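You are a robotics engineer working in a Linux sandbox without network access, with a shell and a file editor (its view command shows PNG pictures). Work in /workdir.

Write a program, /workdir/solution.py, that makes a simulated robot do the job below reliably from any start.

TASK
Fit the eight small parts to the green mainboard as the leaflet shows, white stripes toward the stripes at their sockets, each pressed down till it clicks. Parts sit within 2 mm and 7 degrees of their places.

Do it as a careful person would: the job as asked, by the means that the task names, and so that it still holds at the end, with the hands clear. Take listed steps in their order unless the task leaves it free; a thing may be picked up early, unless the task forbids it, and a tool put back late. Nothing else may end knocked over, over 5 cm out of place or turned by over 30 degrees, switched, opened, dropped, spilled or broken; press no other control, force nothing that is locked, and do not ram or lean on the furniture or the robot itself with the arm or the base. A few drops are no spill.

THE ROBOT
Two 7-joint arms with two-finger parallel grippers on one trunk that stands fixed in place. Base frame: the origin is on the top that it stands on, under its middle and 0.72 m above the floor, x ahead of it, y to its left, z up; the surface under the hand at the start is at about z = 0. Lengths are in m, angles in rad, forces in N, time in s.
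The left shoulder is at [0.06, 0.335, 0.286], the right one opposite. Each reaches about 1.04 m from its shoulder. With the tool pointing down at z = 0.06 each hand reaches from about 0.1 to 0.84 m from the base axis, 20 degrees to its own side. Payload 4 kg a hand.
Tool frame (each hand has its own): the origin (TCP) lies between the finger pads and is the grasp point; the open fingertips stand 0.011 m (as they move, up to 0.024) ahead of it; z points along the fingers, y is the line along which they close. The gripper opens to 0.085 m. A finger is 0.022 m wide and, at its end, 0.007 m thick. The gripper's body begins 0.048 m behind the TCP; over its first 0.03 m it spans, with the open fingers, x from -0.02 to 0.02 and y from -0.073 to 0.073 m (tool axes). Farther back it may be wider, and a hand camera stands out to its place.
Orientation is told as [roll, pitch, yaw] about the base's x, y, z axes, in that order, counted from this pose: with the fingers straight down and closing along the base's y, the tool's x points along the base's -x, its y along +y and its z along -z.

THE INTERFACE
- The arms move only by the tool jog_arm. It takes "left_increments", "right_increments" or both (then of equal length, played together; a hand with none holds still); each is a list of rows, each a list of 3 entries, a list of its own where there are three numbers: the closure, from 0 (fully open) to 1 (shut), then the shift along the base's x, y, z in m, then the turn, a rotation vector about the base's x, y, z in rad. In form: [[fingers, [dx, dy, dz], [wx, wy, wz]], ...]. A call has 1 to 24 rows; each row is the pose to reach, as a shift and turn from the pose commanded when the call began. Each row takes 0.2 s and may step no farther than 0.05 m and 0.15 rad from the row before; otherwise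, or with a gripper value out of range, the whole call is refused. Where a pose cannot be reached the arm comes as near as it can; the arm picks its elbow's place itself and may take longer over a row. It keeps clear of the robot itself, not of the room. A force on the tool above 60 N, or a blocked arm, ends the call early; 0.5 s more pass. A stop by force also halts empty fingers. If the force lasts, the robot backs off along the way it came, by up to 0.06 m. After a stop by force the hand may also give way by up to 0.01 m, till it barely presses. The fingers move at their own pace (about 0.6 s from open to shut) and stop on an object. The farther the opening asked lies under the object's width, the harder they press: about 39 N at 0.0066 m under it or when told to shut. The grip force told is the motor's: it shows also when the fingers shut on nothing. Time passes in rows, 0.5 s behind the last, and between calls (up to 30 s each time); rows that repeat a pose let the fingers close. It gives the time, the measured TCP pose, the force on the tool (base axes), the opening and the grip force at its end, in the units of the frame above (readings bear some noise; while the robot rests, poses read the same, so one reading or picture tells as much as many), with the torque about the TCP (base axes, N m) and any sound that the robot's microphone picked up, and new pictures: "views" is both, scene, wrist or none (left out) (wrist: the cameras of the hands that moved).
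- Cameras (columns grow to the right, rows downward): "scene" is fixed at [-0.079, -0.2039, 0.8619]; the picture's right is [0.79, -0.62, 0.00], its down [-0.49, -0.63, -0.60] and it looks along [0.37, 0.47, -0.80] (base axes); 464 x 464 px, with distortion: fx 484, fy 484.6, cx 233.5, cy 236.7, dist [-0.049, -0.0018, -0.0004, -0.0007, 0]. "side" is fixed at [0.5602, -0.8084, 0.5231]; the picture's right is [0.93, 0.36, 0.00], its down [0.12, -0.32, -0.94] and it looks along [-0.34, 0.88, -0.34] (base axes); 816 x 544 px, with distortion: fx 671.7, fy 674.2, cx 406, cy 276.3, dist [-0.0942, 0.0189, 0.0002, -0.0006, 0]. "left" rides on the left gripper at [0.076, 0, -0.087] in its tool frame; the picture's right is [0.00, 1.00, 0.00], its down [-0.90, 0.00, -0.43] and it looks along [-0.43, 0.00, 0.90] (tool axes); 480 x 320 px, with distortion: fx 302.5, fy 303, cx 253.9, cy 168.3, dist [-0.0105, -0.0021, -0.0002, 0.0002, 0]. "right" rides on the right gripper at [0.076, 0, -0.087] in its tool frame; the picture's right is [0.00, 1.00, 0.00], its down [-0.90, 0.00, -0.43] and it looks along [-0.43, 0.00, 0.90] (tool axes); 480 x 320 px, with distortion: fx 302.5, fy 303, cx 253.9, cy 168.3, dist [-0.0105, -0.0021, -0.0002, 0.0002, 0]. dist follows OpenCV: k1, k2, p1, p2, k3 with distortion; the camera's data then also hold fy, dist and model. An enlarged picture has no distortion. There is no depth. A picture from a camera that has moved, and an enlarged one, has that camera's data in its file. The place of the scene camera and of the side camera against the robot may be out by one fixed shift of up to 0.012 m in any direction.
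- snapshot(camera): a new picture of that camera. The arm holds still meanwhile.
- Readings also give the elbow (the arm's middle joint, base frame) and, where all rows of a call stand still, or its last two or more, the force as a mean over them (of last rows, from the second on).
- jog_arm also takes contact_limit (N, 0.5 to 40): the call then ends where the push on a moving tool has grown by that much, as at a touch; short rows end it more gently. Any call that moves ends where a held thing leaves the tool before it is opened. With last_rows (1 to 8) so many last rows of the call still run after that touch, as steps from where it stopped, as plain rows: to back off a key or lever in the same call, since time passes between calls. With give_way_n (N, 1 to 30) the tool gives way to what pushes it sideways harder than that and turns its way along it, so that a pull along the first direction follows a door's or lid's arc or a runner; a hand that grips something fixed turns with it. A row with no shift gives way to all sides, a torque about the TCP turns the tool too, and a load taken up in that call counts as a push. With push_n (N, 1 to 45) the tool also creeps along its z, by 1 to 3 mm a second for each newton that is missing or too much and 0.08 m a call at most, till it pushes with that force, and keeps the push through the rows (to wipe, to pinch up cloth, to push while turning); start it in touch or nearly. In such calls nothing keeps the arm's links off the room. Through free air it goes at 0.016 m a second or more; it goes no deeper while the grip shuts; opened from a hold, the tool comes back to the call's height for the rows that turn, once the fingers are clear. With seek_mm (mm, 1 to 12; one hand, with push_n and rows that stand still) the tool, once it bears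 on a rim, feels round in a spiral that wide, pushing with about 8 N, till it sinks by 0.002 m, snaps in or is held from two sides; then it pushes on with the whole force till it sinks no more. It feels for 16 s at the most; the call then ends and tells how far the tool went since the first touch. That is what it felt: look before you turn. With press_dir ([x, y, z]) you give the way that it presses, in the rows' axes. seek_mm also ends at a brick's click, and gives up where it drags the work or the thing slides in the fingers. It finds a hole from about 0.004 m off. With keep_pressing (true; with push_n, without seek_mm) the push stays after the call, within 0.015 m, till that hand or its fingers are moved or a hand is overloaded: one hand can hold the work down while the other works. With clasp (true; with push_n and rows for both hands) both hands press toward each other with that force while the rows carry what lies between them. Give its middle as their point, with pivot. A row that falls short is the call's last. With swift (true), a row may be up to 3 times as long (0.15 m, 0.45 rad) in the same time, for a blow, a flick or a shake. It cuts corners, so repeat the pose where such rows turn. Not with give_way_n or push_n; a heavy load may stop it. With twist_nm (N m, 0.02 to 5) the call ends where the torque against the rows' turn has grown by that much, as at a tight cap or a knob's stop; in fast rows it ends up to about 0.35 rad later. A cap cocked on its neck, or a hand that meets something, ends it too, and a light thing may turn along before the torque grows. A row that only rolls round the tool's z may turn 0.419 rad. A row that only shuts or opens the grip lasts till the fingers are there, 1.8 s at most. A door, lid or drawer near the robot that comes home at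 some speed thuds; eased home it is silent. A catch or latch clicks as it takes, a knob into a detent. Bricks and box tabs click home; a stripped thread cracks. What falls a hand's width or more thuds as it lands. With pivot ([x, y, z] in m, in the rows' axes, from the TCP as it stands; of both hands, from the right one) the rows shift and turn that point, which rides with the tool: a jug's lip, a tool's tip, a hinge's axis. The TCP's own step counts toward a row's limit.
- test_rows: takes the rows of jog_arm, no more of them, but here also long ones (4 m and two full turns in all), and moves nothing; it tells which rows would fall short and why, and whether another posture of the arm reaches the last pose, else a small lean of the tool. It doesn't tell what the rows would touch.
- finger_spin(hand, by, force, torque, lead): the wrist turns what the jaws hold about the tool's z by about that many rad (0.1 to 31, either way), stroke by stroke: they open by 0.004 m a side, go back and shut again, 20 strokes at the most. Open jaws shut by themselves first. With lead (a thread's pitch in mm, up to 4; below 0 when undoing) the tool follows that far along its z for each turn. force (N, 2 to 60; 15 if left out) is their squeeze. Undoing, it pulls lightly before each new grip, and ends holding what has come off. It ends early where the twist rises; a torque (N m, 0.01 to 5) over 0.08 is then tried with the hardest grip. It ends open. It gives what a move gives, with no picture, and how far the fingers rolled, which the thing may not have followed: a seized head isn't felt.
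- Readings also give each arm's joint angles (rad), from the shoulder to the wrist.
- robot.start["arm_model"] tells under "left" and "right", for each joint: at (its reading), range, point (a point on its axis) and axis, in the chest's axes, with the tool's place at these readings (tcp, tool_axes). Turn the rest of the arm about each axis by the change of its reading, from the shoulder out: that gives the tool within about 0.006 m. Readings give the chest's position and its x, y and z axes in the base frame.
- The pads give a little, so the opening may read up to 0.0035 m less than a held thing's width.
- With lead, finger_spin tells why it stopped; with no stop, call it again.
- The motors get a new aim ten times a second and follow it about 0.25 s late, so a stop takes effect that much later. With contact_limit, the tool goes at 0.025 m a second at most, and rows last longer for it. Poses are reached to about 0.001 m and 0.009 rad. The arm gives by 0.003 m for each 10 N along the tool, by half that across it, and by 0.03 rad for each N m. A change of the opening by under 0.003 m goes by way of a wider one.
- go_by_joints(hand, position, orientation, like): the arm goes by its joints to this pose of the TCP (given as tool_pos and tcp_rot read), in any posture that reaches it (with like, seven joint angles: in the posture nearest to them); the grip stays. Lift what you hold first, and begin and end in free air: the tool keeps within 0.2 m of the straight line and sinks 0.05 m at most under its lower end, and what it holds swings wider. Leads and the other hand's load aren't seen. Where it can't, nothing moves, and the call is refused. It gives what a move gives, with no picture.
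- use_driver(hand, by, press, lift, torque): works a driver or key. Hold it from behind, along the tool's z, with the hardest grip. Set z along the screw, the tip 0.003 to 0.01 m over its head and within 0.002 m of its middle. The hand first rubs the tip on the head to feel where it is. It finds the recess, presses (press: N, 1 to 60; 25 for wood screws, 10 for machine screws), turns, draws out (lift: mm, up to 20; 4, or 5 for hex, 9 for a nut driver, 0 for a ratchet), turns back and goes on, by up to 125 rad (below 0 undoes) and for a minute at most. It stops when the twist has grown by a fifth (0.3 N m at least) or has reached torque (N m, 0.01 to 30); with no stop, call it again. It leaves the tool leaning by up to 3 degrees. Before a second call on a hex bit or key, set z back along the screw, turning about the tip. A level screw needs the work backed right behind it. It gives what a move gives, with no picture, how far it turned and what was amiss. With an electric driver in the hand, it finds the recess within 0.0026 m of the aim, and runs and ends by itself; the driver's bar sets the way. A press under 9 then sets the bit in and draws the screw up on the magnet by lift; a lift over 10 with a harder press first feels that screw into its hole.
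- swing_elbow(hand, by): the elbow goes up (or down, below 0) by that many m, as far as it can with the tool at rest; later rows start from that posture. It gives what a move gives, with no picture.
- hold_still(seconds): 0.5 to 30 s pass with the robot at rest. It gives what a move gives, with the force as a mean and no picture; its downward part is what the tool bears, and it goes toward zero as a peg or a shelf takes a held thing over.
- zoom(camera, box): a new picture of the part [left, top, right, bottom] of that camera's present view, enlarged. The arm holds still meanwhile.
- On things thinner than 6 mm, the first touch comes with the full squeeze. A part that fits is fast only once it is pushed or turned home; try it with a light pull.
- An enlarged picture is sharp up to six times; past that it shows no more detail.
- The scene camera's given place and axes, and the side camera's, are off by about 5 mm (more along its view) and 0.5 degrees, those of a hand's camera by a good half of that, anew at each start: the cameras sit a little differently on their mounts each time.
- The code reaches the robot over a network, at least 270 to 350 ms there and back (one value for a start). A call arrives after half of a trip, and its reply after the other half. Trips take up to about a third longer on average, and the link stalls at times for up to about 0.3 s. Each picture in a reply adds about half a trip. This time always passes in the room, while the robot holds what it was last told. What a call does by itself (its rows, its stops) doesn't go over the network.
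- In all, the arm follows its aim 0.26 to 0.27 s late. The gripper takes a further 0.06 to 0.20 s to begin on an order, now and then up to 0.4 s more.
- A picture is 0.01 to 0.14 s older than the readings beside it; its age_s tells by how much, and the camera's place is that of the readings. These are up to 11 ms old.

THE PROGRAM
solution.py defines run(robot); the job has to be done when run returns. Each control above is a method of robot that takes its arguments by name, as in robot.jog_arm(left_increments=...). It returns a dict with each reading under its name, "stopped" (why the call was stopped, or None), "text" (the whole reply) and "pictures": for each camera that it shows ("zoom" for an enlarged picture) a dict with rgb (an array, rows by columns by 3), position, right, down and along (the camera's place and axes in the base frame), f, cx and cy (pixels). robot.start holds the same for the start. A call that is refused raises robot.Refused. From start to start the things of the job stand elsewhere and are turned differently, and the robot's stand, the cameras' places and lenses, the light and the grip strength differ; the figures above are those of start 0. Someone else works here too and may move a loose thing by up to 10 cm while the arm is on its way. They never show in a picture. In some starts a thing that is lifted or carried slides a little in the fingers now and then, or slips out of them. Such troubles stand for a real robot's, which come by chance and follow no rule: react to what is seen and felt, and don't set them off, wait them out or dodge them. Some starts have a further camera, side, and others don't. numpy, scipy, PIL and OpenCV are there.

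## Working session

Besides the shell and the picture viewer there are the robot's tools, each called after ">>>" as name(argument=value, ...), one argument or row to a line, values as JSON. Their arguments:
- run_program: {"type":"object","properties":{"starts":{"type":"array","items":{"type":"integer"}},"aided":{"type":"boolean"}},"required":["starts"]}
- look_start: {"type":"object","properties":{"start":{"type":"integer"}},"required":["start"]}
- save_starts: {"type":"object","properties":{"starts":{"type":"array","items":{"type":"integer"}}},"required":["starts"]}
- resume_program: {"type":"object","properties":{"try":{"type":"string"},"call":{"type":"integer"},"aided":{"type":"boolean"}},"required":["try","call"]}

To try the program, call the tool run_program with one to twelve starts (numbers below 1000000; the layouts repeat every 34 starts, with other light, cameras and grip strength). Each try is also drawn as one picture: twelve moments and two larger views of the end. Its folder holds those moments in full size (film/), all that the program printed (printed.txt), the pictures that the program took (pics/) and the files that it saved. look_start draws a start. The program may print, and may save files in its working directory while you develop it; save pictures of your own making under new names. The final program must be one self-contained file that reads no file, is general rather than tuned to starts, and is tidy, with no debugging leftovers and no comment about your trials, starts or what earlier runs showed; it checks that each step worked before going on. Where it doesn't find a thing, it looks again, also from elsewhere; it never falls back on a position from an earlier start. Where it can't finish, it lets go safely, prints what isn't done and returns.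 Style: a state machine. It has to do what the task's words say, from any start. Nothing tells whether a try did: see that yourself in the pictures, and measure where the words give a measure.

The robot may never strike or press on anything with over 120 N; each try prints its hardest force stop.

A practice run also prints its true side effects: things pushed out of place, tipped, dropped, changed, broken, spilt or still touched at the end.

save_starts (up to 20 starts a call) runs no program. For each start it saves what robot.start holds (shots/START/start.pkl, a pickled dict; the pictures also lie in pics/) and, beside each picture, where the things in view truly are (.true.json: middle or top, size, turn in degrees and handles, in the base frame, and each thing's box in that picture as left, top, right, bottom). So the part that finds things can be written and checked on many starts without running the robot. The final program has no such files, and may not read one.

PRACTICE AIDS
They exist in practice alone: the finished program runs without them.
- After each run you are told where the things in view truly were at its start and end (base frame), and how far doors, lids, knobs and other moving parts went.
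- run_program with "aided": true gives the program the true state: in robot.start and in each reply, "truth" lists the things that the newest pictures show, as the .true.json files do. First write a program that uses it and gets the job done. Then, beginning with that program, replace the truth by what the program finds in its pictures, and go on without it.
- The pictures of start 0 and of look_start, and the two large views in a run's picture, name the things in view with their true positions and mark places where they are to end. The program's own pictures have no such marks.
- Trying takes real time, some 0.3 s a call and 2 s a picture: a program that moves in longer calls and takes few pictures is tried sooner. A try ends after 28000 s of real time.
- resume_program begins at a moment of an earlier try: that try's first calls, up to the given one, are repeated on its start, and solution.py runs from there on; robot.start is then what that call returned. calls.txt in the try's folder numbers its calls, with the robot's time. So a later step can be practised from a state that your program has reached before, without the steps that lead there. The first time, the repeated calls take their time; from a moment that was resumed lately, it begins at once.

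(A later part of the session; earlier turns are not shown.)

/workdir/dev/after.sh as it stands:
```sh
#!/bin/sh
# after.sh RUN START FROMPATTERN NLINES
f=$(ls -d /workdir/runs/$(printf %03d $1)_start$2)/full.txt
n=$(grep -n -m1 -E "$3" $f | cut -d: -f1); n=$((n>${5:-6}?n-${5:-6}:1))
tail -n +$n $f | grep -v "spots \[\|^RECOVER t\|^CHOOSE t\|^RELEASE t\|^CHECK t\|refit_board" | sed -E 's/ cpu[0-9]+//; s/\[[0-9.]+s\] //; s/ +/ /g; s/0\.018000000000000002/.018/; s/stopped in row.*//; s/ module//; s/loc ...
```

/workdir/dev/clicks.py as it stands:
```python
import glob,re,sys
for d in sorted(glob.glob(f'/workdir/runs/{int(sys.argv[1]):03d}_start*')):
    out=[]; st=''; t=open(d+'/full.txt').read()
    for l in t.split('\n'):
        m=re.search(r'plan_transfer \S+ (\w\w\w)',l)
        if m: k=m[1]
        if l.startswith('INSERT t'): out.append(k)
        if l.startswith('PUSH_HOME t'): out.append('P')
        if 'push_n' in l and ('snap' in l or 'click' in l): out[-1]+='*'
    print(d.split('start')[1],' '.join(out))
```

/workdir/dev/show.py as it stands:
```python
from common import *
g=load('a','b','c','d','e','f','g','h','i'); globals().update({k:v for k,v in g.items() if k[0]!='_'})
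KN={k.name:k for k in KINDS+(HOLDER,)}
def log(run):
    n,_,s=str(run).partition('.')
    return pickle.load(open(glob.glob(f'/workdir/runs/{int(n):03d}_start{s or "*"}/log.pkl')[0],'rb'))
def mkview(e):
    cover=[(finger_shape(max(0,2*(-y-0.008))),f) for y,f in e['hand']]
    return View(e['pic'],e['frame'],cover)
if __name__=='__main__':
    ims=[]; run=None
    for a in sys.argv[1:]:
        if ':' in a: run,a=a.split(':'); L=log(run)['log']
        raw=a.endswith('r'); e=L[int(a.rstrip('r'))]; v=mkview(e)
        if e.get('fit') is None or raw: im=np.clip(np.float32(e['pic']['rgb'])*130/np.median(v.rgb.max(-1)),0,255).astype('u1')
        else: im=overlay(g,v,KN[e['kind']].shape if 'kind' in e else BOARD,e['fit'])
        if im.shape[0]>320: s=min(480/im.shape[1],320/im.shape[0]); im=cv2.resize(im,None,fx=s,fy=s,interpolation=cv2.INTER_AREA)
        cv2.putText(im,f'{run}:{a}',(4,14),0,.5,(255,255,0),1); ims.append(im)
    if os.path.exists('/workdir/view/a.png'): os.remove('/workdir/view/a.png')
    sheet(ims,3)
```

>>> run_program(
  starts=[135,133,130,114,102,103,104,106,107,108,109,110],
  aided=false,
)

```text
start 135: the program ran to its end; ended at 800 s after 338 calls; force stops 0; side effects: none; picture: runs/024_start135/film.png
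truly, at the start (base frame, m): driver module middle [0.06, 0.751, 0.012], turned -82.0 degrees; driver module middle [0.312, 0.731, 0.012], turned -1.0 degrees; driver module middle [0.05, 0.67, 0.012], turned 130.0 degrees; processor module middle [0.323, 0.541, 0.01], turned 52.0 degrees; plug-in relay middle [0.262, 0.407, 0.017], turned 133.0 degrees; flat fuse middle [0.235, 0.702, 0.002], turned -126.0 degrees; motor connector middle [0.178, 0.29, 0.011], turned -87.0 degrees; power connector middle [0.084, 0.557, 0.011], turned 132.0 degrees; reducer leaflet middle [0.529, 0.025, 0.133], turned -90.0 degrees; fuse holder middle [0.17, 0.705, 0.007], turned -90.0 degrees; thumb nut middle [0.255, 0.164, 0.022], turned -90.0 degrees; lobed disc middle [0.247, -0.113, 0.022], turned -75.0 degrees; ring roller middle [0.201, 0.152, 0.019], turned -90.0 degrees; thumb nut middle [0.255, 0.216, 0.022], turned -90.0 degrees; disc holder middle [0.215, -0.115, 0.011], turned -90.0 degrees; brass eccentric middle [0.173, -0.118, 0.023], turned -90.0 degrees
truly, at the end (base frame, m): driver module middle [0.231, 0.573, 0.031], turned -90.0 degrees; driver module middle [0.231, 0.611, 0.031], turned -90.0 degrees; driver module middle [0.231, 0.535, 0.031], turned -90.0 degrees; processor module middle [0.182, 0.609, 0.03], turned -90.0 degrees; plug-in relay middle [0.23, 0.495, 0.036], turned -90.0 degrees; flat fuse middle [0.177, 0.572, 0.029], turned -90.0 degrees; motor connector middle [0.175, 0.533, 0.03], turned -90.0 degrees; power connector middle [0.175, 0.495, 0.03], turned -90.0 degrees
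GRASP: the fingers did not close on the driver module as planned
REACH: the driver module is no longer where it was
CARRY: a move was stopped: stopped (left hand): the held thing left the tool; the commanded pose is now the me
SURVEY: no relay was found
All eight parts are fitted.

start 133: the program ran to its end; ended at 1024 s after 420 calls; force stops 0; side effects: none; picture: runs/024_start133/film.png
truly, at the start (base frame, m): driver module middle [0.173, 0.284, 0.012], turned -67.0 degrees; driver module middle [0.422, 0.322, 0.012], turned 125.0 degrees; driver module middle [0.344, 0.524, 0.012], turned -5.0 degrees; processor module middle [0.309, 0.46, 0.01], turned 84.0 degrees; plug-in relay middle [0.074, 0.157, 0.017], turned 72.0 degrees; flat fuse middle [0.442, 0.459, 0.002], turned 56.0 degrees; motor connector middle [0.42, 0.384, 0.011], turned 118.0 degrees; power connector middle [0.261, 0.101, 0.011], turned -58.0 degrees; fuse holder middle [0.27, 0.405, 0.007], turned -90.0 degrees; thumb nut middle [0.355, -0.084, 0.022], turned -90.0 degrees; ring roller middle [0.301, -0.072, 0.019], turned -90.0 degrees; mainboard leaflet middle [0.59, 0.31, 0.133], turned -89.0 degrees; thumb nut middle [0.355, -0.136, 0.022], turned -90.0 degrees; ring roller middle [0.301, -0.11, 0.019], turned -90.0 degrees; ring roller middle [0.263, -0.072, 0.019], turned -90.0 degrees; ring roller middle [0.263, -0.11, 0.019], turned -90.0 degrees
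truly, at the end (base frame, m): driver module middle [0.331, 0.273, 0.031], turned -90.0 degrees; driver module middle [0.331, 0.235, 0.031], turned -89.0 degrees; driver module middle [0.331, 0.311, 0.031], turned -90.0 degrees; processor module middle [0.282, 0.309, 0.03], turned -89.0 degrees; plug-in relay middle [0.33, 0.195, 0.036], turned -90.0 degrees; flat fuse middle [0.277, 0.272, 0.029], turned -90.0 degrees; motor connector middle [0.275, 0.233, 0.03], turned -90.0 degrees; power connector middle [0.275, 0.195, 0.03], turned -90.0 degrees
GRASP: the fingers did not close on the driver module as planned
REACH: the driver module is no longer where it was
ALIGN: the hand was stopped on its way to the socket
REACH: the driver module is no longer where it was
SURVEY: no driver module was found
CARRY: a move was stopped: stopped (right hand): the held thing left the tool; the commanded pose is now the m
All eight parts are fitted.

start 130: the program ran to its end; ended at 596 s after 243 calls; force stops 0; side effects: none; picture: runs/024_start130/film.png
truly, at the start (base frame, m): driver module middle [0.349, 0.449, 0.012], turned 141.0 degrees; driver module middle [0.277, 0.378, 0.012], turned -31.0 degrees; driver module middle [0.389, 0.193, 0.012], turned -61.0 degrees; processor module middle [0.351, 0.372, 0.01], turned 19.0 degrees; plug-in relay middle [0.139, 0.002, 0.017], turned 17.0 degrees; flat fuse middle [0.334, 0.244, 0.002], turned 153.0 degrees; motor connector middle [0.209, 0.062, 0.011], turned 101.0 degrees; power connector middle [0.14, 0.184, 0.011], turned -51.0 degrees; thumb nut middle [0.305, -0.134, 0.022], turned -90.0 degrees; mainboard leaflet middle [0.541, 0.239, 0.133], turned -91.0 degrees; ring roller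 middle [0.251, -0.122, 0.019], turned -90.0 degrees; ring roller middle [0.213, -0.122, 0.019], turned -90.0 degrees; thumb nut middle [0.305, -0.186, 0.022], turned -90.0 degrees; ring roller middle [0.251, -0.16, 0.019], turned -90.0 degrees; peg holder middle [0.265, -0.16, 0.008], turned -90.0 degrees; ring roller middle [0.213, -0.16, 0.019], turned -90.0 degrees
truly, at the end (base frame, m): driver module middle [0.281, 0.185, 0.031], turned -90.0 degrees; driver module middle [0.281, 0.261, 0.031], turned -90.0 degrees; driver module middle [0.281, 0.223, 0.031], turned -90.0 degrees; processor module middle [0.232, 0.259, 0.03], turned -91.0 degrees; plug-in relay middle [0.28, 0.144, 0.037], turned -90.0 degrees; flat fuse middle [0.227, 0.222, 0.029], turned -90.0 degrees; motor connector middle [0.225, 0.183, 0.03], turned -90.0 degrees; power connector middle [0.225, 0.145, 0.03], turned -90.0 degrees
All eight parts are fitted.

start 114: the program ran to its end; ended at 955 s after 363 calls; force stops 0; side effects: none; picture: runs/024_start114/film.png
truly, at the start (base frame, m): driver module middle [0.321, 0.406, 0.012], turned -87.0 degrees; driver module middle [0.3, 0.266, 0.012], turned 38.0 degrees; driver module middle [0.284, -0.006, 0.012], turned 9.0 degrees; processor module middle [0.343, 0.147, 0.01], turned 77.0 degrees; plug-in relay middle [0.127, 0.23, 0.017], turned 132.0 degrees; flat fuse middle [0.275, 0.193, 0.005], turned 91.0 degrees; motor connector middle [0.083, 0.152, 0.011], turned -141.0 degrees; power connector middle [0.097, -0.068, 0.011], turned -149.0 degrees; mainboard leaflet middle [0.501, 0.221, 0.133], turned -85.0 degrees; thumb nut middle [0.255, -0.184, 0.022], turned -90.0 degrees; ring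 roller middle [0.201, -0.172, 0.019], turned -90.0 degrees; thumb nut middle [0.255, -0.236, 0.022], turned -90.0 degrees; ring roller middle [0.163, -0.172, 0.019], turned -90.0 degrees; ring roller middle [0.201, -0.21, 0.019], turned -90.0 degrees; peg holder middle [0.215, -0.21, 0.008], turned -90.0 degrees; ring roller middle [0.163, -0.21, 0.019], turned -90.0 degrees
truly, at the end (base frame, m): driver module middle [0.231, 0.173, 0.031], turned -90.0 degrees; driver module middle [0.231, 0.211, 0.031], turned -90.0 degrees; driver module middle [0.231, 0.135, 0.031], turned -90.0 degrees; processor module middle [0.182, 0.209, 0.03], turned -90.0 degrees; plug-in relay middle [0.23, 0.095, 0.036], turned -90.0 degrees; flat fuse middle [0.177, 0.172, 0.03], turned -90.0 degrees; motor connector middle [0.175, 0.133, 0.03], turned -90.0 degrees; power connector middle [0.175, 0.095, 0.03], turned -91.0 degrees
GRASP: the fingers did not close on the driver module as planned
REACH: the driver module is no longer where it was
REACH: the flat fuse is no longer where it was
CARRY: a move was stopped: stopped (right hand): the held thing left the tool; the commanded pose is now the m
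REACH: there is no free route
REACH: there is no free route
REACH: there is no free route
REACH: there is no free route
All eight parts are fitted.

start 102: the program ran to its end; ended at 630 s after 263 calls; force stops 0; side effects: none; picture: runs/024_start102/film.png
truly, at the start (base frame, m): driver module middle [0.087, 0.237, 0.012], turned 6.0 degrees; driver module middle [0.312, 0.539, 0.012], turned -32.0 degrees; driver module middle [0.415, 0.408, 0.012], turned 167.0 degrees; processor module middle [0.223, 0.507, 0.01], turned -124.0 degrees; plug-in relay middle [0.222, 0.044, 0.017], turned 173.0 degrees; flat fuse middle [0.324, 0.047, 0.002], turned -139.0 degrees; motor connector middle [0.245, -0.039, 0.011], turned 0.0 degrees; power connector middle [0.359, 0.183, 0.011], turned 142.0 degrees; mainboard leaflet middle [0.519, 0.137, 0.133], turned -92.0 degrees; thumb nut middle [0.305, -0.134, 0.022], turned -90.0 degrees; ring roller middle [0.251, -0.122, 0.019], turned -90.0 degrees; thumb nut middle [0.305, -0.186, 0.022], turned -90.0 degrees; ring roller middle [0.213, -0.122, 0.019], turned -90.0 degrees; ring roller middle [0.251, -0.16, 0.019], turned -90.0 degrees; peg holder middle [0.265, -0.16, 0.008], turned -90.0 degrees; ring roller middle [0.213, -0.16, 0.019], turned -90.0 degrees
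truly, at the end (base frame, m): driver module middle [0.281, 0.185, 0.031], turned -90.0 degrees; driver module middle [0.281, 0.223, 0.031], turned -90.0 degrees; driver module middle [0.281, 0.261, 0.031], turned -90.0 degrees; processor module middle [0.232, 0.259, 0.03], turned -90.0 degrees; plug-in relay middle [0.281, 0.145, 0.037], turned -90.0 degrees; flat fuse middle [0.227, 0.222, 0.029], turned -90.0 degrees; motor connector middle [0.225, 0.183, 0.03], turned -90.0 degrees; power connector middle [0.225, 0.145, 0.03], turned -90.0 degrees
All eight parts are fitted.

start 103: the program ran to its end; ended at 582 s after 259 calls; force stops 0; side effects: none; picture: runs/024_start103/film.png
truly, at the start (base frame, m): driver module middle [0.328, 0.413, 0.012], turned -60.0 degrees; driver module middle [0.08, 0.514, 0.012], turned 67.0 degrees; driver module middle [0.422, 0.31, 0.012], turned -46.0 degrees; processor module middle [0.435, 0.368, 0.01], turned 43.0 degrees; plug-in relay middle [0.444, 0.203, 0.017], turned -98.0 degrees; flat fuse middle [0.191, 0.179, 0.002], turned -23.0 degrees; motor connector middle [0.229, 0.213, 0.011], turned 106.0 degrees; power connector middle [0.106, 0.151, 0.011], turned -129.0 degrees; thumb nut middle [0.355, -0.084, 0.022], turned -90.0 degrees; ring roller middle [0.301, -0.072, 0.019], turned -90.0 degrees; ring roller middle [0.263, -0.072, 0.019], turned -90.0 degrees; ring roller middle [0.301, -0.11, 0.019], turned -90.0 degrees; thumb nut middle [0.355, -0.136, 0.022], turned -90.0 degrees; peg holder middle [0.315, -0.11, 0.008], turned -90.0 degrees; ring roller middle [0.263, -0.11, 0.019], turned -90.0 degrees; mainboard leaflet middle [0.597, 0.225, 0.133], turned -97.0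 degrees
truly, at the end (base frame, m): driver module middle [0.331, 0.311, 0.031], turned -90.0 degrees; driver module middle [0.331, 0.273, 0.031], turned -90.0 degrees; driver module middle [0.331, 0.235, 0.031], turned -90.0 degrees; processor module middle [0.282, 0.309, 0.03], turned -89.0 degrees; plug-in relay middle [0.33, 0.195, 0.036], turned -90.0 degrees; flat fuse middle [0.277, 0.272, 0.03], turned -90.0 degrees; motor connector middle [0.275, 0.233, 0.03], turned -90.0 degrees; power connector middle [0.275, 0.195, 0.03], turned -90.0 degrees
GRASP: the fingers did not close on the driver module as planned
REACH: the driver module is no longer where it was
All eight parts are fitted.

start 104: the program ran to its end; ended at 545 s after 248 calls; force stops 0; side effects: none; picture: runs/024_start104/film.png
truly, at the start (base frame, m): driver module middle [0.295, 0.466, 0.012], turned -117.0 degrees; driver module middle [0.366, 0.404, 0.012], turned -8.0 degrees; driver module middle [0.354, 0.315, 0.012], turned 69.0 degrees; processor module middle [0.148, 0.476, 0.01], turned -99.0 degrees; plug-in relay middle [0.307, 0.155, 0.017], turned -119.0 degrees; flat fuse middle [0.127, 0.382, 0.002], turned 47.0 degrees; motor connector middle [0.338, 0.225, 0.011], turned -40.0 degrees; power connector middle [0.068, 0.17, 0.011], turned -32.0 degrees; thumb nut middle [0.305, -0.034, 0.022], turned -90.0 degrees; thumb nut middle [0.305, -0.086, 0.022], turned -90.0 degrees; ring roller middle [0.251, -0.022, 0.019], turned -90.0 degrees; ring roller middle [0.251, -0.06, 0.019], turned -90.0 degrees; ring roller middle [0.213, -0.022, 0.019], turned -90.0 degrees; peg holder middle [0.265, -0.06, 0.008], turned -90.0 degrees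; ring roller middle [0.251, -0.098, 0.019], turned -90.0 degrees; ring roller middle [0.213, -0.06, 0.019], turned -90.0 degrees
truly, at the end (base frame, m): driver module middle [0.281, 0.361, 0.031], turned -90.0 degrees; driver module middle [0.281, 0.323, 0.031], turned -90.0 degrees; driver module middle [0.281, 0.285, 0.031], turned -90.0 degrees; processor module middle [0.232, 0.359, 0.03], turned -90.0 degrees; plug-in relay middle [0.28, 0.245, 0.036], turned -90.0 degrees; flat fuse middle [0.227, 0.322, 0.029], turned -90.0 degrees; motor connector middle [0.225, 0.283, 0.03], turned -90.0 degrees; power connector middle [0.225, 0.245, 0.03], turned -90.0 degrees
GRASP: the fingers did not close on the flat fuse as planned
All eight parts are fitted.

start 106: the program ran to its end; ended at 860 s after 329 calls; force stops 0; side effects: none; picture: runs/024_start106/film.png
truly, at the start (base frame, m): driver module middle [0.33, 0.477, 0.012], turned 74.0 degrees; driver module middle [0.225, 0.509, 0.012], turned 9.0 degrees; driver module middle [0.147, 0.228, 0.012], turned -11.0 degrees; processor module middle [0.179, 0.18, 0.01], turned 101.0 degrees; plug-in relay middle [0.183, 0.304, 0.017], turned -55.0 degrees; flat fuse middle [0.425, 0.161, 0.002], turned -14.0 degrees; motor connector middle [0.419, 0.436, 0.011], turned -179.0 degrees; power connector middle [0.169, 0.103, 0.011], turned -126.0 degrees; thumb nut middle [0.355, -0.084, 0.022], turned -90.0 degrees; ring roller middle [0.301, -0.072, 0.019], turned -90.0 degrees; ring roller middle [0.263, -0.072, 0.019], turned -90.0 degrees; thumb nut middle [0.355, -0.136, 0.022], turned -90.0 degrees; ring roller middle [0.301, -0.11, 0.019], turned -90.0 degrees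; peg holder middle [0.315, -0.11, 0.008], turned -90.0 degrees; ring roller middle [0.263, -0.11, 0.019], turned -90.0 degrees; ring roller middle [0.301, -0.148, 0.019], turned -90.0 degrees
truly, at the end (base frame, m): driver module middle [0.331, 0.235, 0.031], turned -90.0 degrees; driver module middle [0.331, 0.273, 0.031], turned -90.0 degrees; driver module middle [0.331, 0.311, 0.031], turned -90.0 degrees; processor module middle [0.282, 0.309, 0.03], turned -90.0 degrees; plug-in relay middle [0.33, 0.194, 0.037], turned -90.0 degrees; flat fuse middle [0.277, 0.272, 0.03], turned -90.0 degrees; motor connector middle [0.275, 0.233, 0.03], turned -90.0 degrees; power connector middle [0.275, 0.195, 0.03], turned -91.0 degrees
CARRY: a move was stopped: stopped (left hand): the held thing left the tool; the commanded pose is now the me
LIFT: the relay has left its place in the fingers
REACH: the relay is no longer where it was
All eight parts are fitted.

start 107: the program ran to its end; ended at 556 s after 224 calls; force stops 0; side effects: none; picture: runs/024_start107/film.png
truly, at the start (base frame, m): driver module middle [0.232, 0.23, 0.012], turned 63.0 degrees; driver module middle [0.076, 0.128, 0.012], turned 89.0 degrees; driver module middle [0.171, 0.322, 0.012], turned 74.0 degrees; processor module middle [0.028, 0.186, 0.01], turned -146.0 degrees; plug-in relay middle [0.321, 0.168, 0.017], turned 10.0 degrees; flat fuse middle [0.224, 0.355, 0.002], turned 51.0 degrees; motor connector middle [0.073, -0.059, 0.011], turned 139.0 degrees; power connector middle [0.071, 0.072, 0.011], turned -100.0 degrees; mainboard leaflet middle [0.515, -0.002, 0.133], turned -89.0 degrees; fuse holder middle [0.17, 0.205, 0.007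], turned -90.0 degrees
truly, at the end (base frame, m): driver module middle [0.231, 0.073, 0.031], turned -90.0 degrees; driver module middle [0.231, 0.111, 0.031], turned -90.0 degrees; driver module middle [0.231, 0.035, 0.031], turned -90.0 degrees; processor module middle [0.182, 0.109, 0.03], turned -90.0 degrees; plug-in relay middle [0.231, -0.005, 0.037], turned -90.0 degrees; flat fuse middle [0.177, 0.072, 0.029], turned -90.0 degrees; motor connector middle [0.175, 0.033, 0.03], turned -91.0 degrees; power connector middle [0.175, -0.005, 0.03], turned -91.0 degrees
All eight parts are fitted.

start 108: the program ran to its end; ended at 610 s after 249 calls; force stops 0; side effects: none; picture: runs/024_start108/film.png
truly, at the start (base frame, m): driver module middle [0.228, 0.526, 0.012], turned 106.0 degrees; driver module middle [0.289, 0.406, 0.012], turned 68.0 degrees; driver module middle [0.368, 0.432, 0.012], turned -33.0 degrees; processor module middle [0.224, 0.42, 0.01], turned -87.0 degrees; plug-in relay middle [0.335, 0.242, 0.017], turned 12.0 degrees; flat fuse middle [0.128, 0.241, 0.002], turned 86.0 degrees; motor connector middle [0.42, 0.107, 0.011], turned 112.0 degrees; power connector middle [0.329, -0.01, 0.011], turned -24.0 degrees; thumb nut middle [0.305, -0.134, 0.022], turned -90.0 degrees; mainboard leaflet middle [0.571, 0.213, 0.133], turned -88.0 degrees; ring roller middle [0.251, -0.122, 0.019], turned -90.0 degrees; thumb nut middle [0.305, -0.186, 0.022], turned -90.0 degrees; ring roller middle [0.213, -0.122, 0.019], turned -90.0 degrees; ring roller middle [0.251, -0.16, 0.019], turned -90.0 degrees; peg holder middle [0.265, -0.16, 0.008], turned -90.0 degrees; ring roller middle [0.213,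 -0.16, 0.019], turned -90.0 degrees
truly, at the end (base frame, m): driver module middle [0.281, 0.223, 0.031], turned -90.0 degrees; driver module middle [0.281, 0.261, 0.031], turned -90.0 degrees; driver module middle [0.281, 0.185, 0.031], turned -90.0 degrees; processor module middle [0.232, 0.259, 0.03], turned -90.0 degrees; plug-in relay middle [0.28, 0.145, 0.036], turned -90.0 degrees; flat fuse middle [0.227, 0.222, 0.029], turned -90.0 degrees; motor connector middle [0.225, 0.183, 0.03], turned -90.0 degrees; power connector middle [0.225, 0.145, 0.03], turned -90.0 degrees
All eight parts are fitted.

start 109: the program ran to its end; ended at 874 s after 345 calls; force stops 0; side effects: none; picture: runs/024_start109/film.png
truly, at the start (base frame, m): driver module middle [0.318, 0.144, 0.012], turned -95.0 degrees; driver module middle [0.272, 0.346, 0.012], turned -166.0 degrees; driver module middle [0.322, 0.213, 0.012], turned 55.0 degrees; processor module middle [0.352, 0.447, 0.01], turned 46.0 degrees; plug-in relay middle [0.168, -0.009, 0.017], turned -43.0 degrees; flat fuse middle [0.234, 0.448, 0.002], turned -51.0 degrees; motor connector middle [0.107, 0.219, 0.011], turned -13.0 degrees; power connector middle [0.216, 0.023, 0.011], turned 143.0 degrees; mainboard leaflet middle [0.507, 0.174, 0.133], turned -83.0 degrees; ring roller middle [0.201, -0.172, 0.019], turned -90.0 degrees; ring roller middle [0.163, -0.172, 0.019], turned -90.0 degrees; peg holder middle [0.215, -0.21, 0.008], turned -90.0 degrees; fuse holder middle [0.17, 0.305, 0.007], turned -90.0 degrees; ring roller middle [0.163, -0.21, 0.019], turned -90.0 degrees
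truly, at the end (base frame, m): driver module middle [0.231, 0.173, 0.031], turned -90.0 degrees; driver module middle [0.231, 0.211, 0.031], turned -90.0 degrees; driver module middle [0.231, 0.135, 0.031], turned -90.0 degrees; processor module middle [0.182, 0.209, 0.03], turned -90.0 degrees; plug-in relay middle [0.23, 0.095, 0.036], turned -90.0 degrees; flat fuse middle [0.177, 0.172, 0.03], turned -90.0 degrees; motor connector middle [0.175, 0.133, 0.03], turned -90.0 degrees; power connector middle [0.175, 0.095, 0.03], turned -91.0 degrees
ALIGN: the hand was stopped on its way to the socket
REACH: the driver module is no longer where it was
SURVEY: no driver module was found
SET_DOWN: the flat fuse has left its place in the fingers
CARRY: a move was stopped: stopped (right hand): the held thing left the tool; the commanded pose is now the m
All eight parts are fitted.

start 110: the program ran to its end; ended at 640 s after 259 calls; force stops 0; side effects: none; picture: runs/024_start110/film.png
truly, at the start (base frame, m): driver module middle [0.27, 0.371, 0.012], turned -142.0 degrees; driver module middle [0.152, 0.204, 0.012], turned -78.0 degrees; driver module middle [0.313, 0.446, 0.012], turned -32.0 degrees; processor module middle [0.332, 0.49, 0.01], turned 87.0 degrees; plug-in relay middle [0.387, 0.192, 0.017], turned 146.0 degrees; flat fuse middle [0.197, 0.517, 0.002], turned -78.0 degrees; motor connector middle [0.158, 0.085, 0.011], turned -127.0 degrees; power connector middle [0.335, 0.228, 0.011], turned 130.0 degrees; mainboard leaflet middle [0.54, 0.144, 0.133], turned -94.0 degrees; thumb nut middle [0.305, -0.134, 0.022], turned -90.0 degrees; ring roller middle [0.251, -0.122, 0.019], turned -90.0 degrees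; thumb nut middle [0.305, -0.186, 0.022], turned -90.0 degrees; ring roller middle [0.213, -0.122, 0.019], turned -90.0 degrees; ring roller middle [0.251, -0.16, 0.019], turned -90.0 degrees; peg holder middle [0.265, -0.16, 0.008], turned -90.0 degrees; ring roller middle [0.213, -0.16, 0.019], turned -90.0 degrees
truly, at the end (base frame, m): driver module middle [0.281, 0.261, 0.031], turned -90.0 degrees; driver module middle [0.281, 0.185, 0.031], turned -90.0 degrees; driver module middle [0.281, 0.223, 0.031], turned -90.0 degrees; processor module middle [0.232, 0.259, 0.03], turned -90.0 degrees; plug-in relay middle [0.28, 0.145, 0.037], turned -90.0 degrees; flat fuse middle [0.227, 0.222, 0.03], turned -90.0 degrees; motor connector middle [0.225, 0.183, 0.03], turned -90.0 degrees; power connector middle [0.225, 0.145, 0.03], turned -90.0 degrees
All eight parts are fitted.
```

```bash
cd /workdir && python3 dev/clicks.py 24; dev/after.sh 24 109 "ALIGN: the hand" 48 8; echo ------; dev/after.sh 24 114 "CARRY: a move" 50 3
```

```text
102 dri* dri* dri* pro* rel* fla* mot* pow*
103 dri* dri* dri* pro* rel* fla* mot* pow*
104 dri* dri* dri* pro* rel* fla* mot* pow*
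106 dri* dri* dri* pro* rel* fla* mot* pow*
107 dri* dri* dri* pro* rel* fla* mot* pow*
108 dri* dri* dri* pro* rel* fla* mot* pow*
109 dri* dri* dri* pro* rel* fla* mot* pow*
110 dri* dri* dri* pro* rel* fla* mot* pow*
114 dri* dri* dri* pro* rel* fla* mot* pow*
130 dri* dri* dri* pro* rel* fla* mot* pow*
133 dri* dri* dri* pro* rel* fla* mot* pow*
135 dri* dri* dri* pro* rel* fla* mot* pow*
 part #27 driver at [319. 143. 12.] [0.0] -> c [318.3 143.6 11.5] -0. ] yaw -94.9 tilt 0.0 a 0.73
GRASP t150.5
LIFT t160.5
 held #29 d [-0.53 -0.02 0.65] rot [-0.002 0.001 0.001] a 0.70 | c [318.7 144.1 87.9] .3] yaw -95.0 tilt 0.3 prior c [318.2 144.2 88.5]
CARRY t164.8
ALIGN t167.1
 t168.1 jog {'contact_limit': 5} err [-0. 0.5 64.4] rot 0.004 F [0.5, 0.1, 0.0] w 0.0 
ALIGN: the hand was stopped on its way to the socket
SURVEY t169.8
 part #31 driver at [237. 173. 12.] [.018, 0.026] -> c [236.3 173.2 39.3] 9.8] yaw -90.5 tilt 34.2 a 0.63
 plan_transfer driver right socket 2 cost 0.3 (0, 0, 1) tilt 0/0 tip [ 0. 1.2 14.2] goal [230.7 134.9 19. ] yaw -90.2 tilt 0.1
REACH t174.2
 part #32 driver at [321. 213. 12.] [0.0] -> c [321.5 213.7 11.5] -0. ] yaw 55.0 tilt 0.0 a 0.70
GRASP t185.6
LIFT t196.3
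 held #34 d [-0.81 -0.01 0.31] rot [0.001 0.001 0.004] a 0.68 | c [322. 213.5 87.8] 6.3] yaw 54.8 tilt 0.3 prior c [321.3 214. 88.1]
CARRY t200.7
ALIGN t209.9
 held #35 d [-0.14 -0.01 0.11] rot [ 0.002 -0.014 0.001] a 0.67 | c [230.6 134.2 43.3] .8] yaw -90.2 tilt 0.9 prior c [230.7 134.2 43.4]
INSERT t216.2
 t220.2 jog {'push_n': 25, 'seek_mm': 3} err [-0.3 0.5 -9.4] rot 0.010 F [-0.5, -1.1, 0.3] w 0.0141 snap [0.0, 0.0003, -0.0054] 
 seated? #36 [-0. -0.1 0.1] [-0.007 -0.013 0.006] a 0.70
 plan_transfer driver right socket 0 cost 0.7 (0, 350, 1) tilt 10/10 tip [ 0. 1.3 15.3] goal [230.9 210.9 19.1] yaw -90.2 tilt 0.1
REACH t224.2
 part #37 driver at [272. 346. 12.] [0.0] -> c [271.3 345.8 11.5] 0. ] yaw -166.1 tilt 0.0 a 0.76
GRASP t231.8
LIFT t241.7
 held #39 d [-0.54 0. 0.45] rot [-0.002 0.01 -0.009] a 0.69 | c [272.6 339.7 87.4] 8] yaw -165.5 tilt 0.6 prior c [272.7 339.2 87.7]
CARRY t245.9
ALIGN t251.7
 held #40 d [-0.16 0.02 0.18] rot [-0.005 -0.009 0. ] a 0.69 | c [230.7 210.7 43.5] .9] yaw -90.1 tilt 0.5 prior c [230.9 210.8 43.6]
INSERT t257.0
 t261.0 jog {'push_n': 25, 'seek_mm': 3} err [ 0.5 0.7 -9.4] rot 0.017 F [-0.2, 0.0, 1.5] w 0.0137 snap [0.0001, 0.0003, -0.0049] 
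 seated? #41 [ 0.1 0.3 -0.1] [-0.009 -0.006 0.002] a 0.76
 plan_transfer driver right socket 1 cost 0.7 (0, 0, 1) tilt 34/0 tip [ 0. 1.2 11.7] goal [230.8 172.9 19. ] yaw -90.2 tilt 0.1
REACH t265.3
 part #42 driver at [236. 173. 39.] [.018, 0.026] -> c [242.8 170.8 36.4] 24.9] yaw 0.9 tilt 2.2 a 0.35
REACH: the driver is no longer where it was
SURVEY t269.9
 t349.5 joints {} err [-0.2 0.2 0. ] rot 0.003 F [0.0, -0.2, 0.2] w 0.0848 [ 0.26 -0. 0.27 0. -0. 0.01 0. ]
 t390.8 joints {} err [-0.3 0.4 0.2] rot 0.005 F [-0.7, -0.3, 0.2] w 0.0848 [ 0.43 -0.01 0.43 0.01 -0. 0. 0.01]
 part #59 driver at [269. 201. 12.] [0.0, np.float64(0.006)] -> c [259.3 194.1 11.3] -0.2] yaw -90.1 tilt 1.1 a 0.29
SURVEY: no driver was found
SURVEY t390.8
 part #62 driver at [241. 175. 12.] [.018, 0.026] -> c [236.4 172.5 39.4] 0. ] yaw -90.2 tilt 35.8 a 0.67
 plan_transfer driver right socket 1 cost 0.8 (0, 0, -1) tilt 36/0 tip [ 0. 1.2 11.7] goal [230.8 172.9 19. ] yaw -90.2 tilt 0.1
REACH t406.8
 part #63 driver at [236. 172. 39.] [.018, 0.026] -> c [236.4 173. 37.7] 8.4] yaw -90.1 tilt 36.1 a 0.79
------
 held #74 d [-0.31 -0.47 0.44] rot [-0.006 0.003 0.005] a 0.70 | c [ 82.6 151.3 86.9] 4] yaw -141.4 tilt 0.5 prior c [ 82.7 151.8 87.3]
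CARRY t520.3
 t525.4 joints {} err [0.1 0. 0.2] rot 0.005 F [0.1, -1.0, -0.5] w 0.0 stopped (right hand): the held thing left the tool; the commanded pose is now the measured [-0.04 0. -0.
CARRY: a move was stopped: stopped (right hand): the held thing left the tool; the commanded pose is now the measured one
SURVEY t527.3
 part #79 motor connector at [174. 99. 11.] [.018, 0.026] -> c [164.2 78.7 34.4] 1.3] yaw -92.1 tilt 73.2 a 0.13
 part #83 motor connector at [183. 209. 12.] [.018, 0.026] -> c [199.1 231.8 30.8] .9] yaw 170.9 tilt 112.7 a 0.19
 part #85 motor connector at [-50. 53. 11.] [0.0] -> c [-51.6 56.1 10.1] 0.1] yaw -53.0 tilt 90.0 a 0.54
 plan_transfer motor connector left socket None cost 11.7 (1, 210, -1) tilt 60/60 tip [ 0.4 -0. 17.2] goal [ 69.3 156.3 10.1] yaw -20.8 tilt 90.0
CALIBRATE t563.2
 t581.5 joints {} err [0.4 0.8 0.4] rot 0.001 F [0.6, -0.6, 0.1] w 0.0852 [ 0.28 -0.01 0.29 0. 0. 0. 0. ]
 calibrate_mount mount [-0.6 -0.6 -3.5] [-0.8 -4.2 3.5] board [206.4 155.2 -0. ] yaw -90.2 tilt 0.0 scatter [ 8.7 18.9 6.7 4.8]
 calibrate_mount mount [-0.2 0.1 -3.3] [ 1.4 -3. 2.7] board [205.5 155.7 -1.6] yaw -90.2 tilt 0.0 scatter [ 4.1 2.7 10.4 3.7]
 calibrate_mount mount [-0.6 0.5 -3.4] [ 3.2 -3.2 5.1] board [205.2 155.6 -1.4] yaw -90.4 tilt 0.0 scatter [4.2 2.7 3.5 4.9]
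 plan_transfer motor connector left socket None cost 11.2 (1, 210, -1) tilt 60/60 tip [ 0.4 -0. 17.2] goal [ 69.7 156.4 10.1] yaw -20.6 tilt 90.0
REACH t660.5
 part #92 motor connector at [-52. 56. 10.] [0.0] -> c [-51.4 56.6 10.1] 0.1] yaw -53.0 tilt 90.0 a 0.46
GRASP t690.9
LIFT t701.8
 held #94 d [-2.96 1.12 3.75] rot [ 0.001 -0.013 0.005] a 0.66 | c [-79.5 73.3 62.1] 3] yaw 123.6 tilt 90.5 prior c [-80.4 75.2 66.6]
CARRY t706.0
SET_DOWN t709.1
 held #95 d [ 0.06 -0.01 -0.03] rot [-0. -0.002 -0. ] a 0.58 | c [ 45.8 156.9 67.2] .2] yaw 74.8 tilt 90.0 prior c [ 45.8 156.9 67.2]
REFIND t720.2
 part #96 motor connector at [ 80. 156. 10.] [0.0] -> c [ 79. 156.5 10.1] 0.1] yaw -70.2 tilt 90.0 a 0.51
 plan_transfer motor connector right socket None cost 5.8 (1, 50, -1) tilt 40/29 tip [-3. -0. 8.1] goal [ 79.7 156.4 3.1] yaw -0.4 tilt 20.5
REACH t720.2
REACH: there is no free route
 plan_transfer motor connector right socket None cost 5.8 (1, 60, -1) tilt 30/39 tip [-4.5 -0. 11.7] goal [ 79.9 156.8 3.1] yaw -45.4 tilt 20.5
REACH t731.1
REACH: there is no free route
 plan_transfer motor connector right socket None cost 5.8 (1, 60, 1) tilt 30/39 tip [-4.5 -0. 11.7] goal [ 79.7 156.4 3.1] yaw -0.4 tilt 20.5
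REACH t731.1
REACH: there is no free route
 plan_transfer motor connector right socket None cost 5.9 (1, 70, 1) tilt 20/49 tip [-6.1 -0. 11.9] goal [ 79.9 156.8 3.1] yaw -45.4 tilt 20.5
REACH t731.1
REACH: there is no free route
 plan_transfer motor connector left socket None cost 6.1 (1, 50, -1) tilt 40/29 tip [-3. -0. 8.1] goal [ 79.9 156.8 3.1] yaw -45.4 tilt 20.5
REACH t731.1
 part #97 motor connector at [ 79. 157. 10.] [0.0] -> c [ 79.8 157.5 10.1] .1] yaw -156.8 tilt 90.0 a 0.38
 plan_transfer motor connector right socket None cost 5.8 (1, 310, 1) tilt 40/29 tip [ 3. -0. 8.1] goal [ 79.7 156.3 3.1] yaw 179.6 tilt 20.5
REACH t777.0
 part #99 motor connector at [ 80. 157. 10.] [0.0] -> c [ 79.8 156.6 10.1] .1] yaw -149.5 tilt 90.0 a 0.48
GRASP t810.2
LIFT t820.9
 held #101 d [ 0.22 -0.72 -0.62] rot [-0. 0.016 -0.004] a 0.49 | c [104.8 155.9 78.1] 3] yaw 165.1 tilt 90.8 prior c [104.6 156.7 77.5]
CARRY t825.1
SET_DOWN t837.6
 held #102 d [-0.1 0.06 0.44] rot [ 0.002 0.002 -0.002] a 0.61 | c [ 96. 156.3 84.2] 3] yaw 179.4 tilt 20.8 prior c [ 96.4 156.4 84.5]
 t844.8 jog {'contact_limit': 2} err [ 0.2 -0.3 2.1] rot 0.007 F [-0.7, 0.4, 0.5] w 0.0127 
```

```bash
cd /workdir && dev/after.sh 24 104 "GRASP: the fingers" 14 7; echo ------; dev/after.sh 24 135 "CARRY: a move" 22 3;  echo ------; dev/after.sh 24 133 "SURVEY: no driver" 14 12; sed -n '/^def locate_part/,/^def locate_held/p' src/f_find.py
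```

```text
GRASP t297.4
 t302.1 jog {'contact_limit': 5} err [ 1.3 -1.1 3.6] rot 0.004 F [0.5, 0.5, 0.3] w 0.0277 
 t303.1 jog {'contact_limit': 6} err [ 2.2 -1.6 5.4] rot 0.007 F [0.4, 0.0, 0.3] w 0.0277 
 t306.7 jog {'contact_limit': 3} err [ 0.8 -0.7 15.8] rot 0.007 F [-1.2, -0.7, -0.2] w 0.0277 
 t307.7 jog {} err [ 0.5 -0.4 -3.1] rot 0.001 F [0.3, -0.8, -0.6] w 0.0277 
 t310.8 jog {'contact_limit': 3} err [ 2. -0.4 -2.2] rot 0.000 F [-0.5, -0.2, 0.5] w 0.0277 
 t314.9 jog {} err [0.5 0.6 1.4] rot 0.000 F [0.2, -0.4, -0.6] w 0.0001 
GRASP: the fingers did not close on the flat fuse as planned
 plan_transfer flat fuse left socket 5 cost 6.6 (0, 320, 1) tilt 47/40 tip [ 0. 5.9 11.6] goal [227.1 322.2 20.2] yaw -90.2 tilt 0.3
REACH t318.7
 part #48 flat fuse at [127. 382. 2.] [0.0] -> c [110. 393.5 2.2] 1.7] yaw -67.2 tilt 87.1 a 0.69
 plan_transfer flat fuse left socket None cost 2.3 (225, (0, -0.7)) tilt 40/40 tip [ 3.1 8.7 20.6] goal [138.7 431.8 1.7] yaw -67.2 tilt 87.1
REACH t322.3
 part #50 flat fuse at [110. 393. 2.] [0.0] -> c [109.6 393.5 2.2] 1.7] yaw -67.7 tilt 87.1 a 0.70
------
 held #52 d [ 0.14 0.04 -0.53] rot [ 0.002 0.004 -0.003] a 0.63 | c [276.1 392. 88.6] .1] yaw 133.5 tilt 0.2 prior c [275.8 392.4 88.3]
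CARRY t328.9
 t334.6 joints {} err [ 2.3 -14.6 -3.9] rot 0.170 F [-0.2, 0.9, -0.8] w 0.0001 stopped (left hand): the held thing left the tool; the commanded pose is now the measured [ 0.08
CARRY: a move was stopped: stopped (left hand): the held thing left the tool; the commanded pose is now the measured one
SURVEY t336.4
 part #54 relay at [245. 477. 12.] [.018, 0.026] -> c [243.8 465.4 34.7] 18.1] yaw -0.1 tilt 0.9 a 0.05
 part #55 relay at [159. 479. 12.] [.018, 0.026] -> c [173.6 482.3 43.3] 7.7] yaw -85.9 tilt 19.4 a 0.10
 part #56 relay at [203. 481. 12.] [.018, 0.026] -> c [196.8 484.9 37.7] 1.5] yaw 96.2 tilt 103.5 a 0.07
 part #57 relay at [181. 479. 12.] [.018, 0.026] -> c [196.9 480.8 34.2] 36.4] yaw 88.1 tilt 97.6 a 0.06
 part #58 relay at [255. 561. 12.] [.018, 0.026] -> c None a 0.00
 part #59 relay at [165. 575. 12.] [.018, 0.026] -> c [161.2 542.4 41.6] .4] yaw -157.7 tilt 22.9 a 0.18
 part #61 relay at [251. 513. 12.] [.018, 0.026] -> c [229.3 515.5 43.2] 27.3] yaw -0.1 tilt 15.0 a 0.08
 part #63 relay at [270. 335. 12.] [0.0] -> c [267.9 341.1 12. ] 2. ] yaw -76.0 tilt 90.0 a 0.30
 part #65 relay at [253. 591. 12.] [.018, 0.026] -> c [259.7 573.3 38.4] 0.5] yaw -93.3 tilt 97.1 a 0.11
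 part #66 relay at [153. 535. 12.] [.018, 0.026] -> c [164.2 502.5 41.3] 5.8] yaw 147.0 tilt 20.8 a 0.28
 part #67 relay at [229. 475. 12.] [.018, 0.026] -> c [249.5 484.5 36.6] .9] yaw -177.8 tilt 76.9 a 0.09
 part #72 relay at [211. 497. 12.] [.018, 0.026] -> c [221.4 491.4 44.4] .8] yaw -89.4 tilt 175.1 a 0.18
 part #74 relay at [167. 697. 12.] [0.0] -> c [174.5 704.1 12. ] 2. ] yaw 171.1 tilt 90.0 a 0.27
 part #75 relay at [249. 629. 12.] [.018, 0.026] -> c [252.2 626.8 38.4] 38.4] yaw -1.6 tilt 90.0 a 0.21
 part #76 relay at [183. 631. 12.] [.018, 0.026] -> c [192.5 615.9 43.5] .7] yaw -122.5 tilt 90.7 a 0.12
 part #77 relay at [155. 553. 12.] [.018, 0.026] -> c [177.4 581.5 38.8] 9.5] yaw 157.5 tilt 92.3 a 0.05
 part #78 relay at [207. 629. 12.] [.018, 0.026] -> c [235.2 626.8 42.9] 43.1] yaw -1.0 tilt 90.4 a 0.22
------
 t430.0 joints {} err [-0.7 -0.2 0.3] rot 0.003 F [0.1, 0.2, 0.1] w 0.0852 [ 0.36 -0.01 0.37 0. -0. 0. 0.01]
SURVEY: no driver was found
SURVEY t430.0
 part #70 driver at [307. 257. 11.] [.018, 0.026] -> c [300.7 254.5 25.7] 27.1] yaw 42.9 tilt 97.2 a 0.70
 plan_transfer driver right socket None cost 11.2 (1, 100, -1) tilt 3/3 tip [0.9 0. 4.1] goal [168.8 130.7 9.9] yaw 5.2 tilt 97.2
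REACH t441.4
 part #71 driver at [301. 254. 26.] [.018, 0.026] -> c [301.7 253.8 25.8] 27.2] yaw 37.8 tilt 97.0 a 0.85
GRASP t457.1
LIFT t472.3
 held #73 d [-0.02 0.28 0.2 ] rot [-0.002 0.005 -0.003] a 0.73 | c [300.5 253.9 102.4] .8] yaw 38.6 tilt 97.1 prior c [300.7 253.7 102.6]
CARRY t476.5
SET_DOWN t480.7
 held #74 d [-0.13 -0. 0.15] rot [-0.001 -0.004 -0.002] a 0.77 | c [178.4 131.5 85.4] 6.8] yaw 3.0 tilt 97.0 prior c [178.2 131.5 85.5]
 t488.0 jog {'contact_limit': 2} err [-0. 0. 1.6] rot 0.004 F [0.2, 0.3, -0.2] w 0.022 
def locate_part(view, kind, place, grounds, others, strayed, hints=()):
    """The pose of a part seen near a place and how well it agrees.

    The part rests at one of the heights `grounds`; unless it has strayed, its usual rest is preferred.
    The hints are poses near which it is likely to be.
    """
    raised, colouring = bool(max(grounds) > 0), Colouring(view, others)
    flat = slack_of([0.003, 0.003, 0.0002], [0.002, 0.002, 0.15])
    slack = slack_of([0.002] * 3, [0.05] * 3) if raised else flat
    fits = [fit_part(view, kind, hint, slack, FINE, others) for hint in hints if colouring.shows(kind, hint)]
    fits = [(frame, agreement * (1 + 0.1 * raised)) for frame, agreement in fits]
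    for rests, favour in ((kind.rests[:1], 1.0), (kind.rests[1:], 0.97 if strayed else 0.88)):
        guesses = []
        for rest, ground in itertools.product(rests, grounds):
            foot = view.on_plane(view.project(place), ground + apply(rest, kind.shape.centre)[2])[0] * (1, 1, 0)
            guesses += [pose(foot + ground * Z, turn(yaw * Z)) @ rest for yaw in np.radians(np.arange(0, 360, 12))]
        results = search(view, kind.rough, guesses, 0.014 + 0.005 * raised, 0.001, others)
        frames = distinct(colouring.ranked(kind, results), 3 + len(rests))
        for frame in frames + [turned(frames[0], kind, math.pi)]:
            if colouring.shows(kind, frame):
                turns = [turned(frame, kind, yaw) for yaw in (0, -0.07, 0.07)]
                frame = search(view, kind.rough, turns, 0.004, 0.0005, others)[0][0]
                frame, agreement = fit_raised(view, kind, frame, others) if raised else \
                    fit_part(view, kind, frame, flat, FINE, others)
                fits.append((frame, favour * agreement))
        if not strayed and (kind.plain or not fits or best_fit(fits)[1] > 0.42):
            break
    if not fits:
        return None, 0.0
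    if raised:
        frame = colouring.ranked(kind, fits)[0][0]
        for axis in about(2, np.radians(np.arange(0, 360, 45))) @ X:
            tipped = nudged(frame, np.r_[0, 0, 0, 0.35 * axis], apply(frame, kind.shape.centre))
            tipped, agreement = fit_raised(view, kind, tipped, others)
            fits.append((tipped, 0.93 * agreement))
    frame, agreement = colouring.ranked(kind, fits)[0]
    gain = colouring.gain(kind, frame)[1] - 0.5 * raised
    agreement *= np.interp(gain, (-0.5, -0.3, 0.2, 2.5, 3.5), (0.6 - 0.15 * raised, 0.6, 1, 1, 1.25))
    return frame, agreement * (0.87 if raised and kind.plain else 1)


def locate_held(view, kind, tool, held, others):
```

```bash
cd /workdir && grep -B12 -m1 "GRASP: the fingers" runs/024_start104/full.txt | cut -c1-260; grep -A6 "SURVEY: no relay" runs/024_start135/full.txt | cut -c1-200; grep "relay at" runs/024_start135/full.txt | awk '$NF>0.29' | cut -c1-170; export OMP_NUM_THREADS=1; python3 dev/show.py 24.135:63 63r 24.104:46 48
```

```text
CHOOSE t286.1 cpu22
    plan_transfer [0.0s] flat fuse left socket 5 cost 5.2 (0, 320, 1) tilt 47/40 tip [ 0.   5.9 11.6] goal [227.1 322.2  20.2] yaw -90.2 tilt 0.3
REACH t286.1 cpu22
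    locate_part [0.2s] #46 flat fuse at [127. 382.   2.] [0.0] -> c [127.3 381.5   2.1]  1.7] yaw 46.8 tilt 87.1 a 0.70
    spots [0.2s] #47 5
GRASP t297.4 cpu23
      t302.1 jog {'contact_limit': 5} err [ 1.3 -1.1  3.6] rot 0.004 F [0.5, 0.5, 0.3] w 0.0277    
      t303.1 jog {'contact_limit': 6} err [ 2.2 -1.6  5.4] rot 0.007 F [0.4, 0.0, 0.3] w 0.0277    
      t306.7 jog {'contact_limit': 3} err [ 0.8 -0.7 15.8] rot 0.007 F [-1.2, -0.7, -0.2] w 0.0277    
      t307.7 jog {} err [ 0.5 -0.4 -3.1] rot 0.001 F [0.3, -0.8, -0.6] w 0.0277    
      t310.8 jog {'contact_limit': 3} err [ 2.  -0.4 -2.2] rot 0.000 F [-0.5, -0.2, 0.5] w 0.0277   stopped in row 10 (left hand): the force on the tool changed by as much as was asked; the  
      t314.9 jog {} err [0.5 0.6 1.4] rot 0.000 F [0.2, -0.4, -0.6] w 0.0001   stopped in row 2 (left hand): the held thing left the tool; the commanded pose is now the  
GRASP: the fingers did not close on the flat fuse as planned
SURVEY: no relay was found
RECOVER t484.9 cpu117
CHOOSE t484.9 cpu117
SURVEY t484.9 cpu117
      t505.3 joints {} err [-0.3  0.  -0.2] rot 0.006 F [0.0, 0.4, 0.6] w 0.0855    [ 0.17 -0.01  0.18  0.01 -0.   -0.01  0.01]
    spots [0.3s] #95 23
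    locate_part [0.2s] #96 flat fuse at [231. 699.  13.] [0.0] -> c [234.9 701.7   2.1] .7] yaw -125.4 tilt 87.1 a 0.65
    locate_part [0.3s] #19 relay at [262. 407.  12.] [0.0] -> c [262.6 406.4  16.5] -0. ] yaw 133.5 tilt 0.0 a 0.49
    locate_part [0.4s] #49 relay at [263. 406.  17.] [0.0] -> c [262.4 406.8  16.6]  0. ] yaw 133.3 tilt 0.0 a 0.83
    locate_part [1.3s] #63 relay at [270. 335.  12.] [0.0] -> c [267.9 341.1  12. ] 2. ] yaw -76.0 tilt 90.0 a 0.30
    locate_part [1.3s] #97 relay at [276. 333.  12.] [0.0] -> c [267.6 340.6  12. ] 12. ] yaw 63.7 tilt 90.0 a 0.46
    locate_part [1.3s] #99 relay at [268. 341.  12.] [0.0] -> c [267.  340.9  12. ] 12. ] yaw 86.5 tilt 90.0 a 0.52
    locate_part [1.6s] #104 relay at [103. 782.  18.] [0.0] -> c [104.3 780.6  16.6]  0. ] yaw -44.6 tilt 0.0 a 0.83
    locate_part [1.4s] #106 relay at [104. 781.  17.] [0.0] -> c [104.  780.   16.6]  0.1] yaw -44.9 tilt 0.0 a 0.77
```

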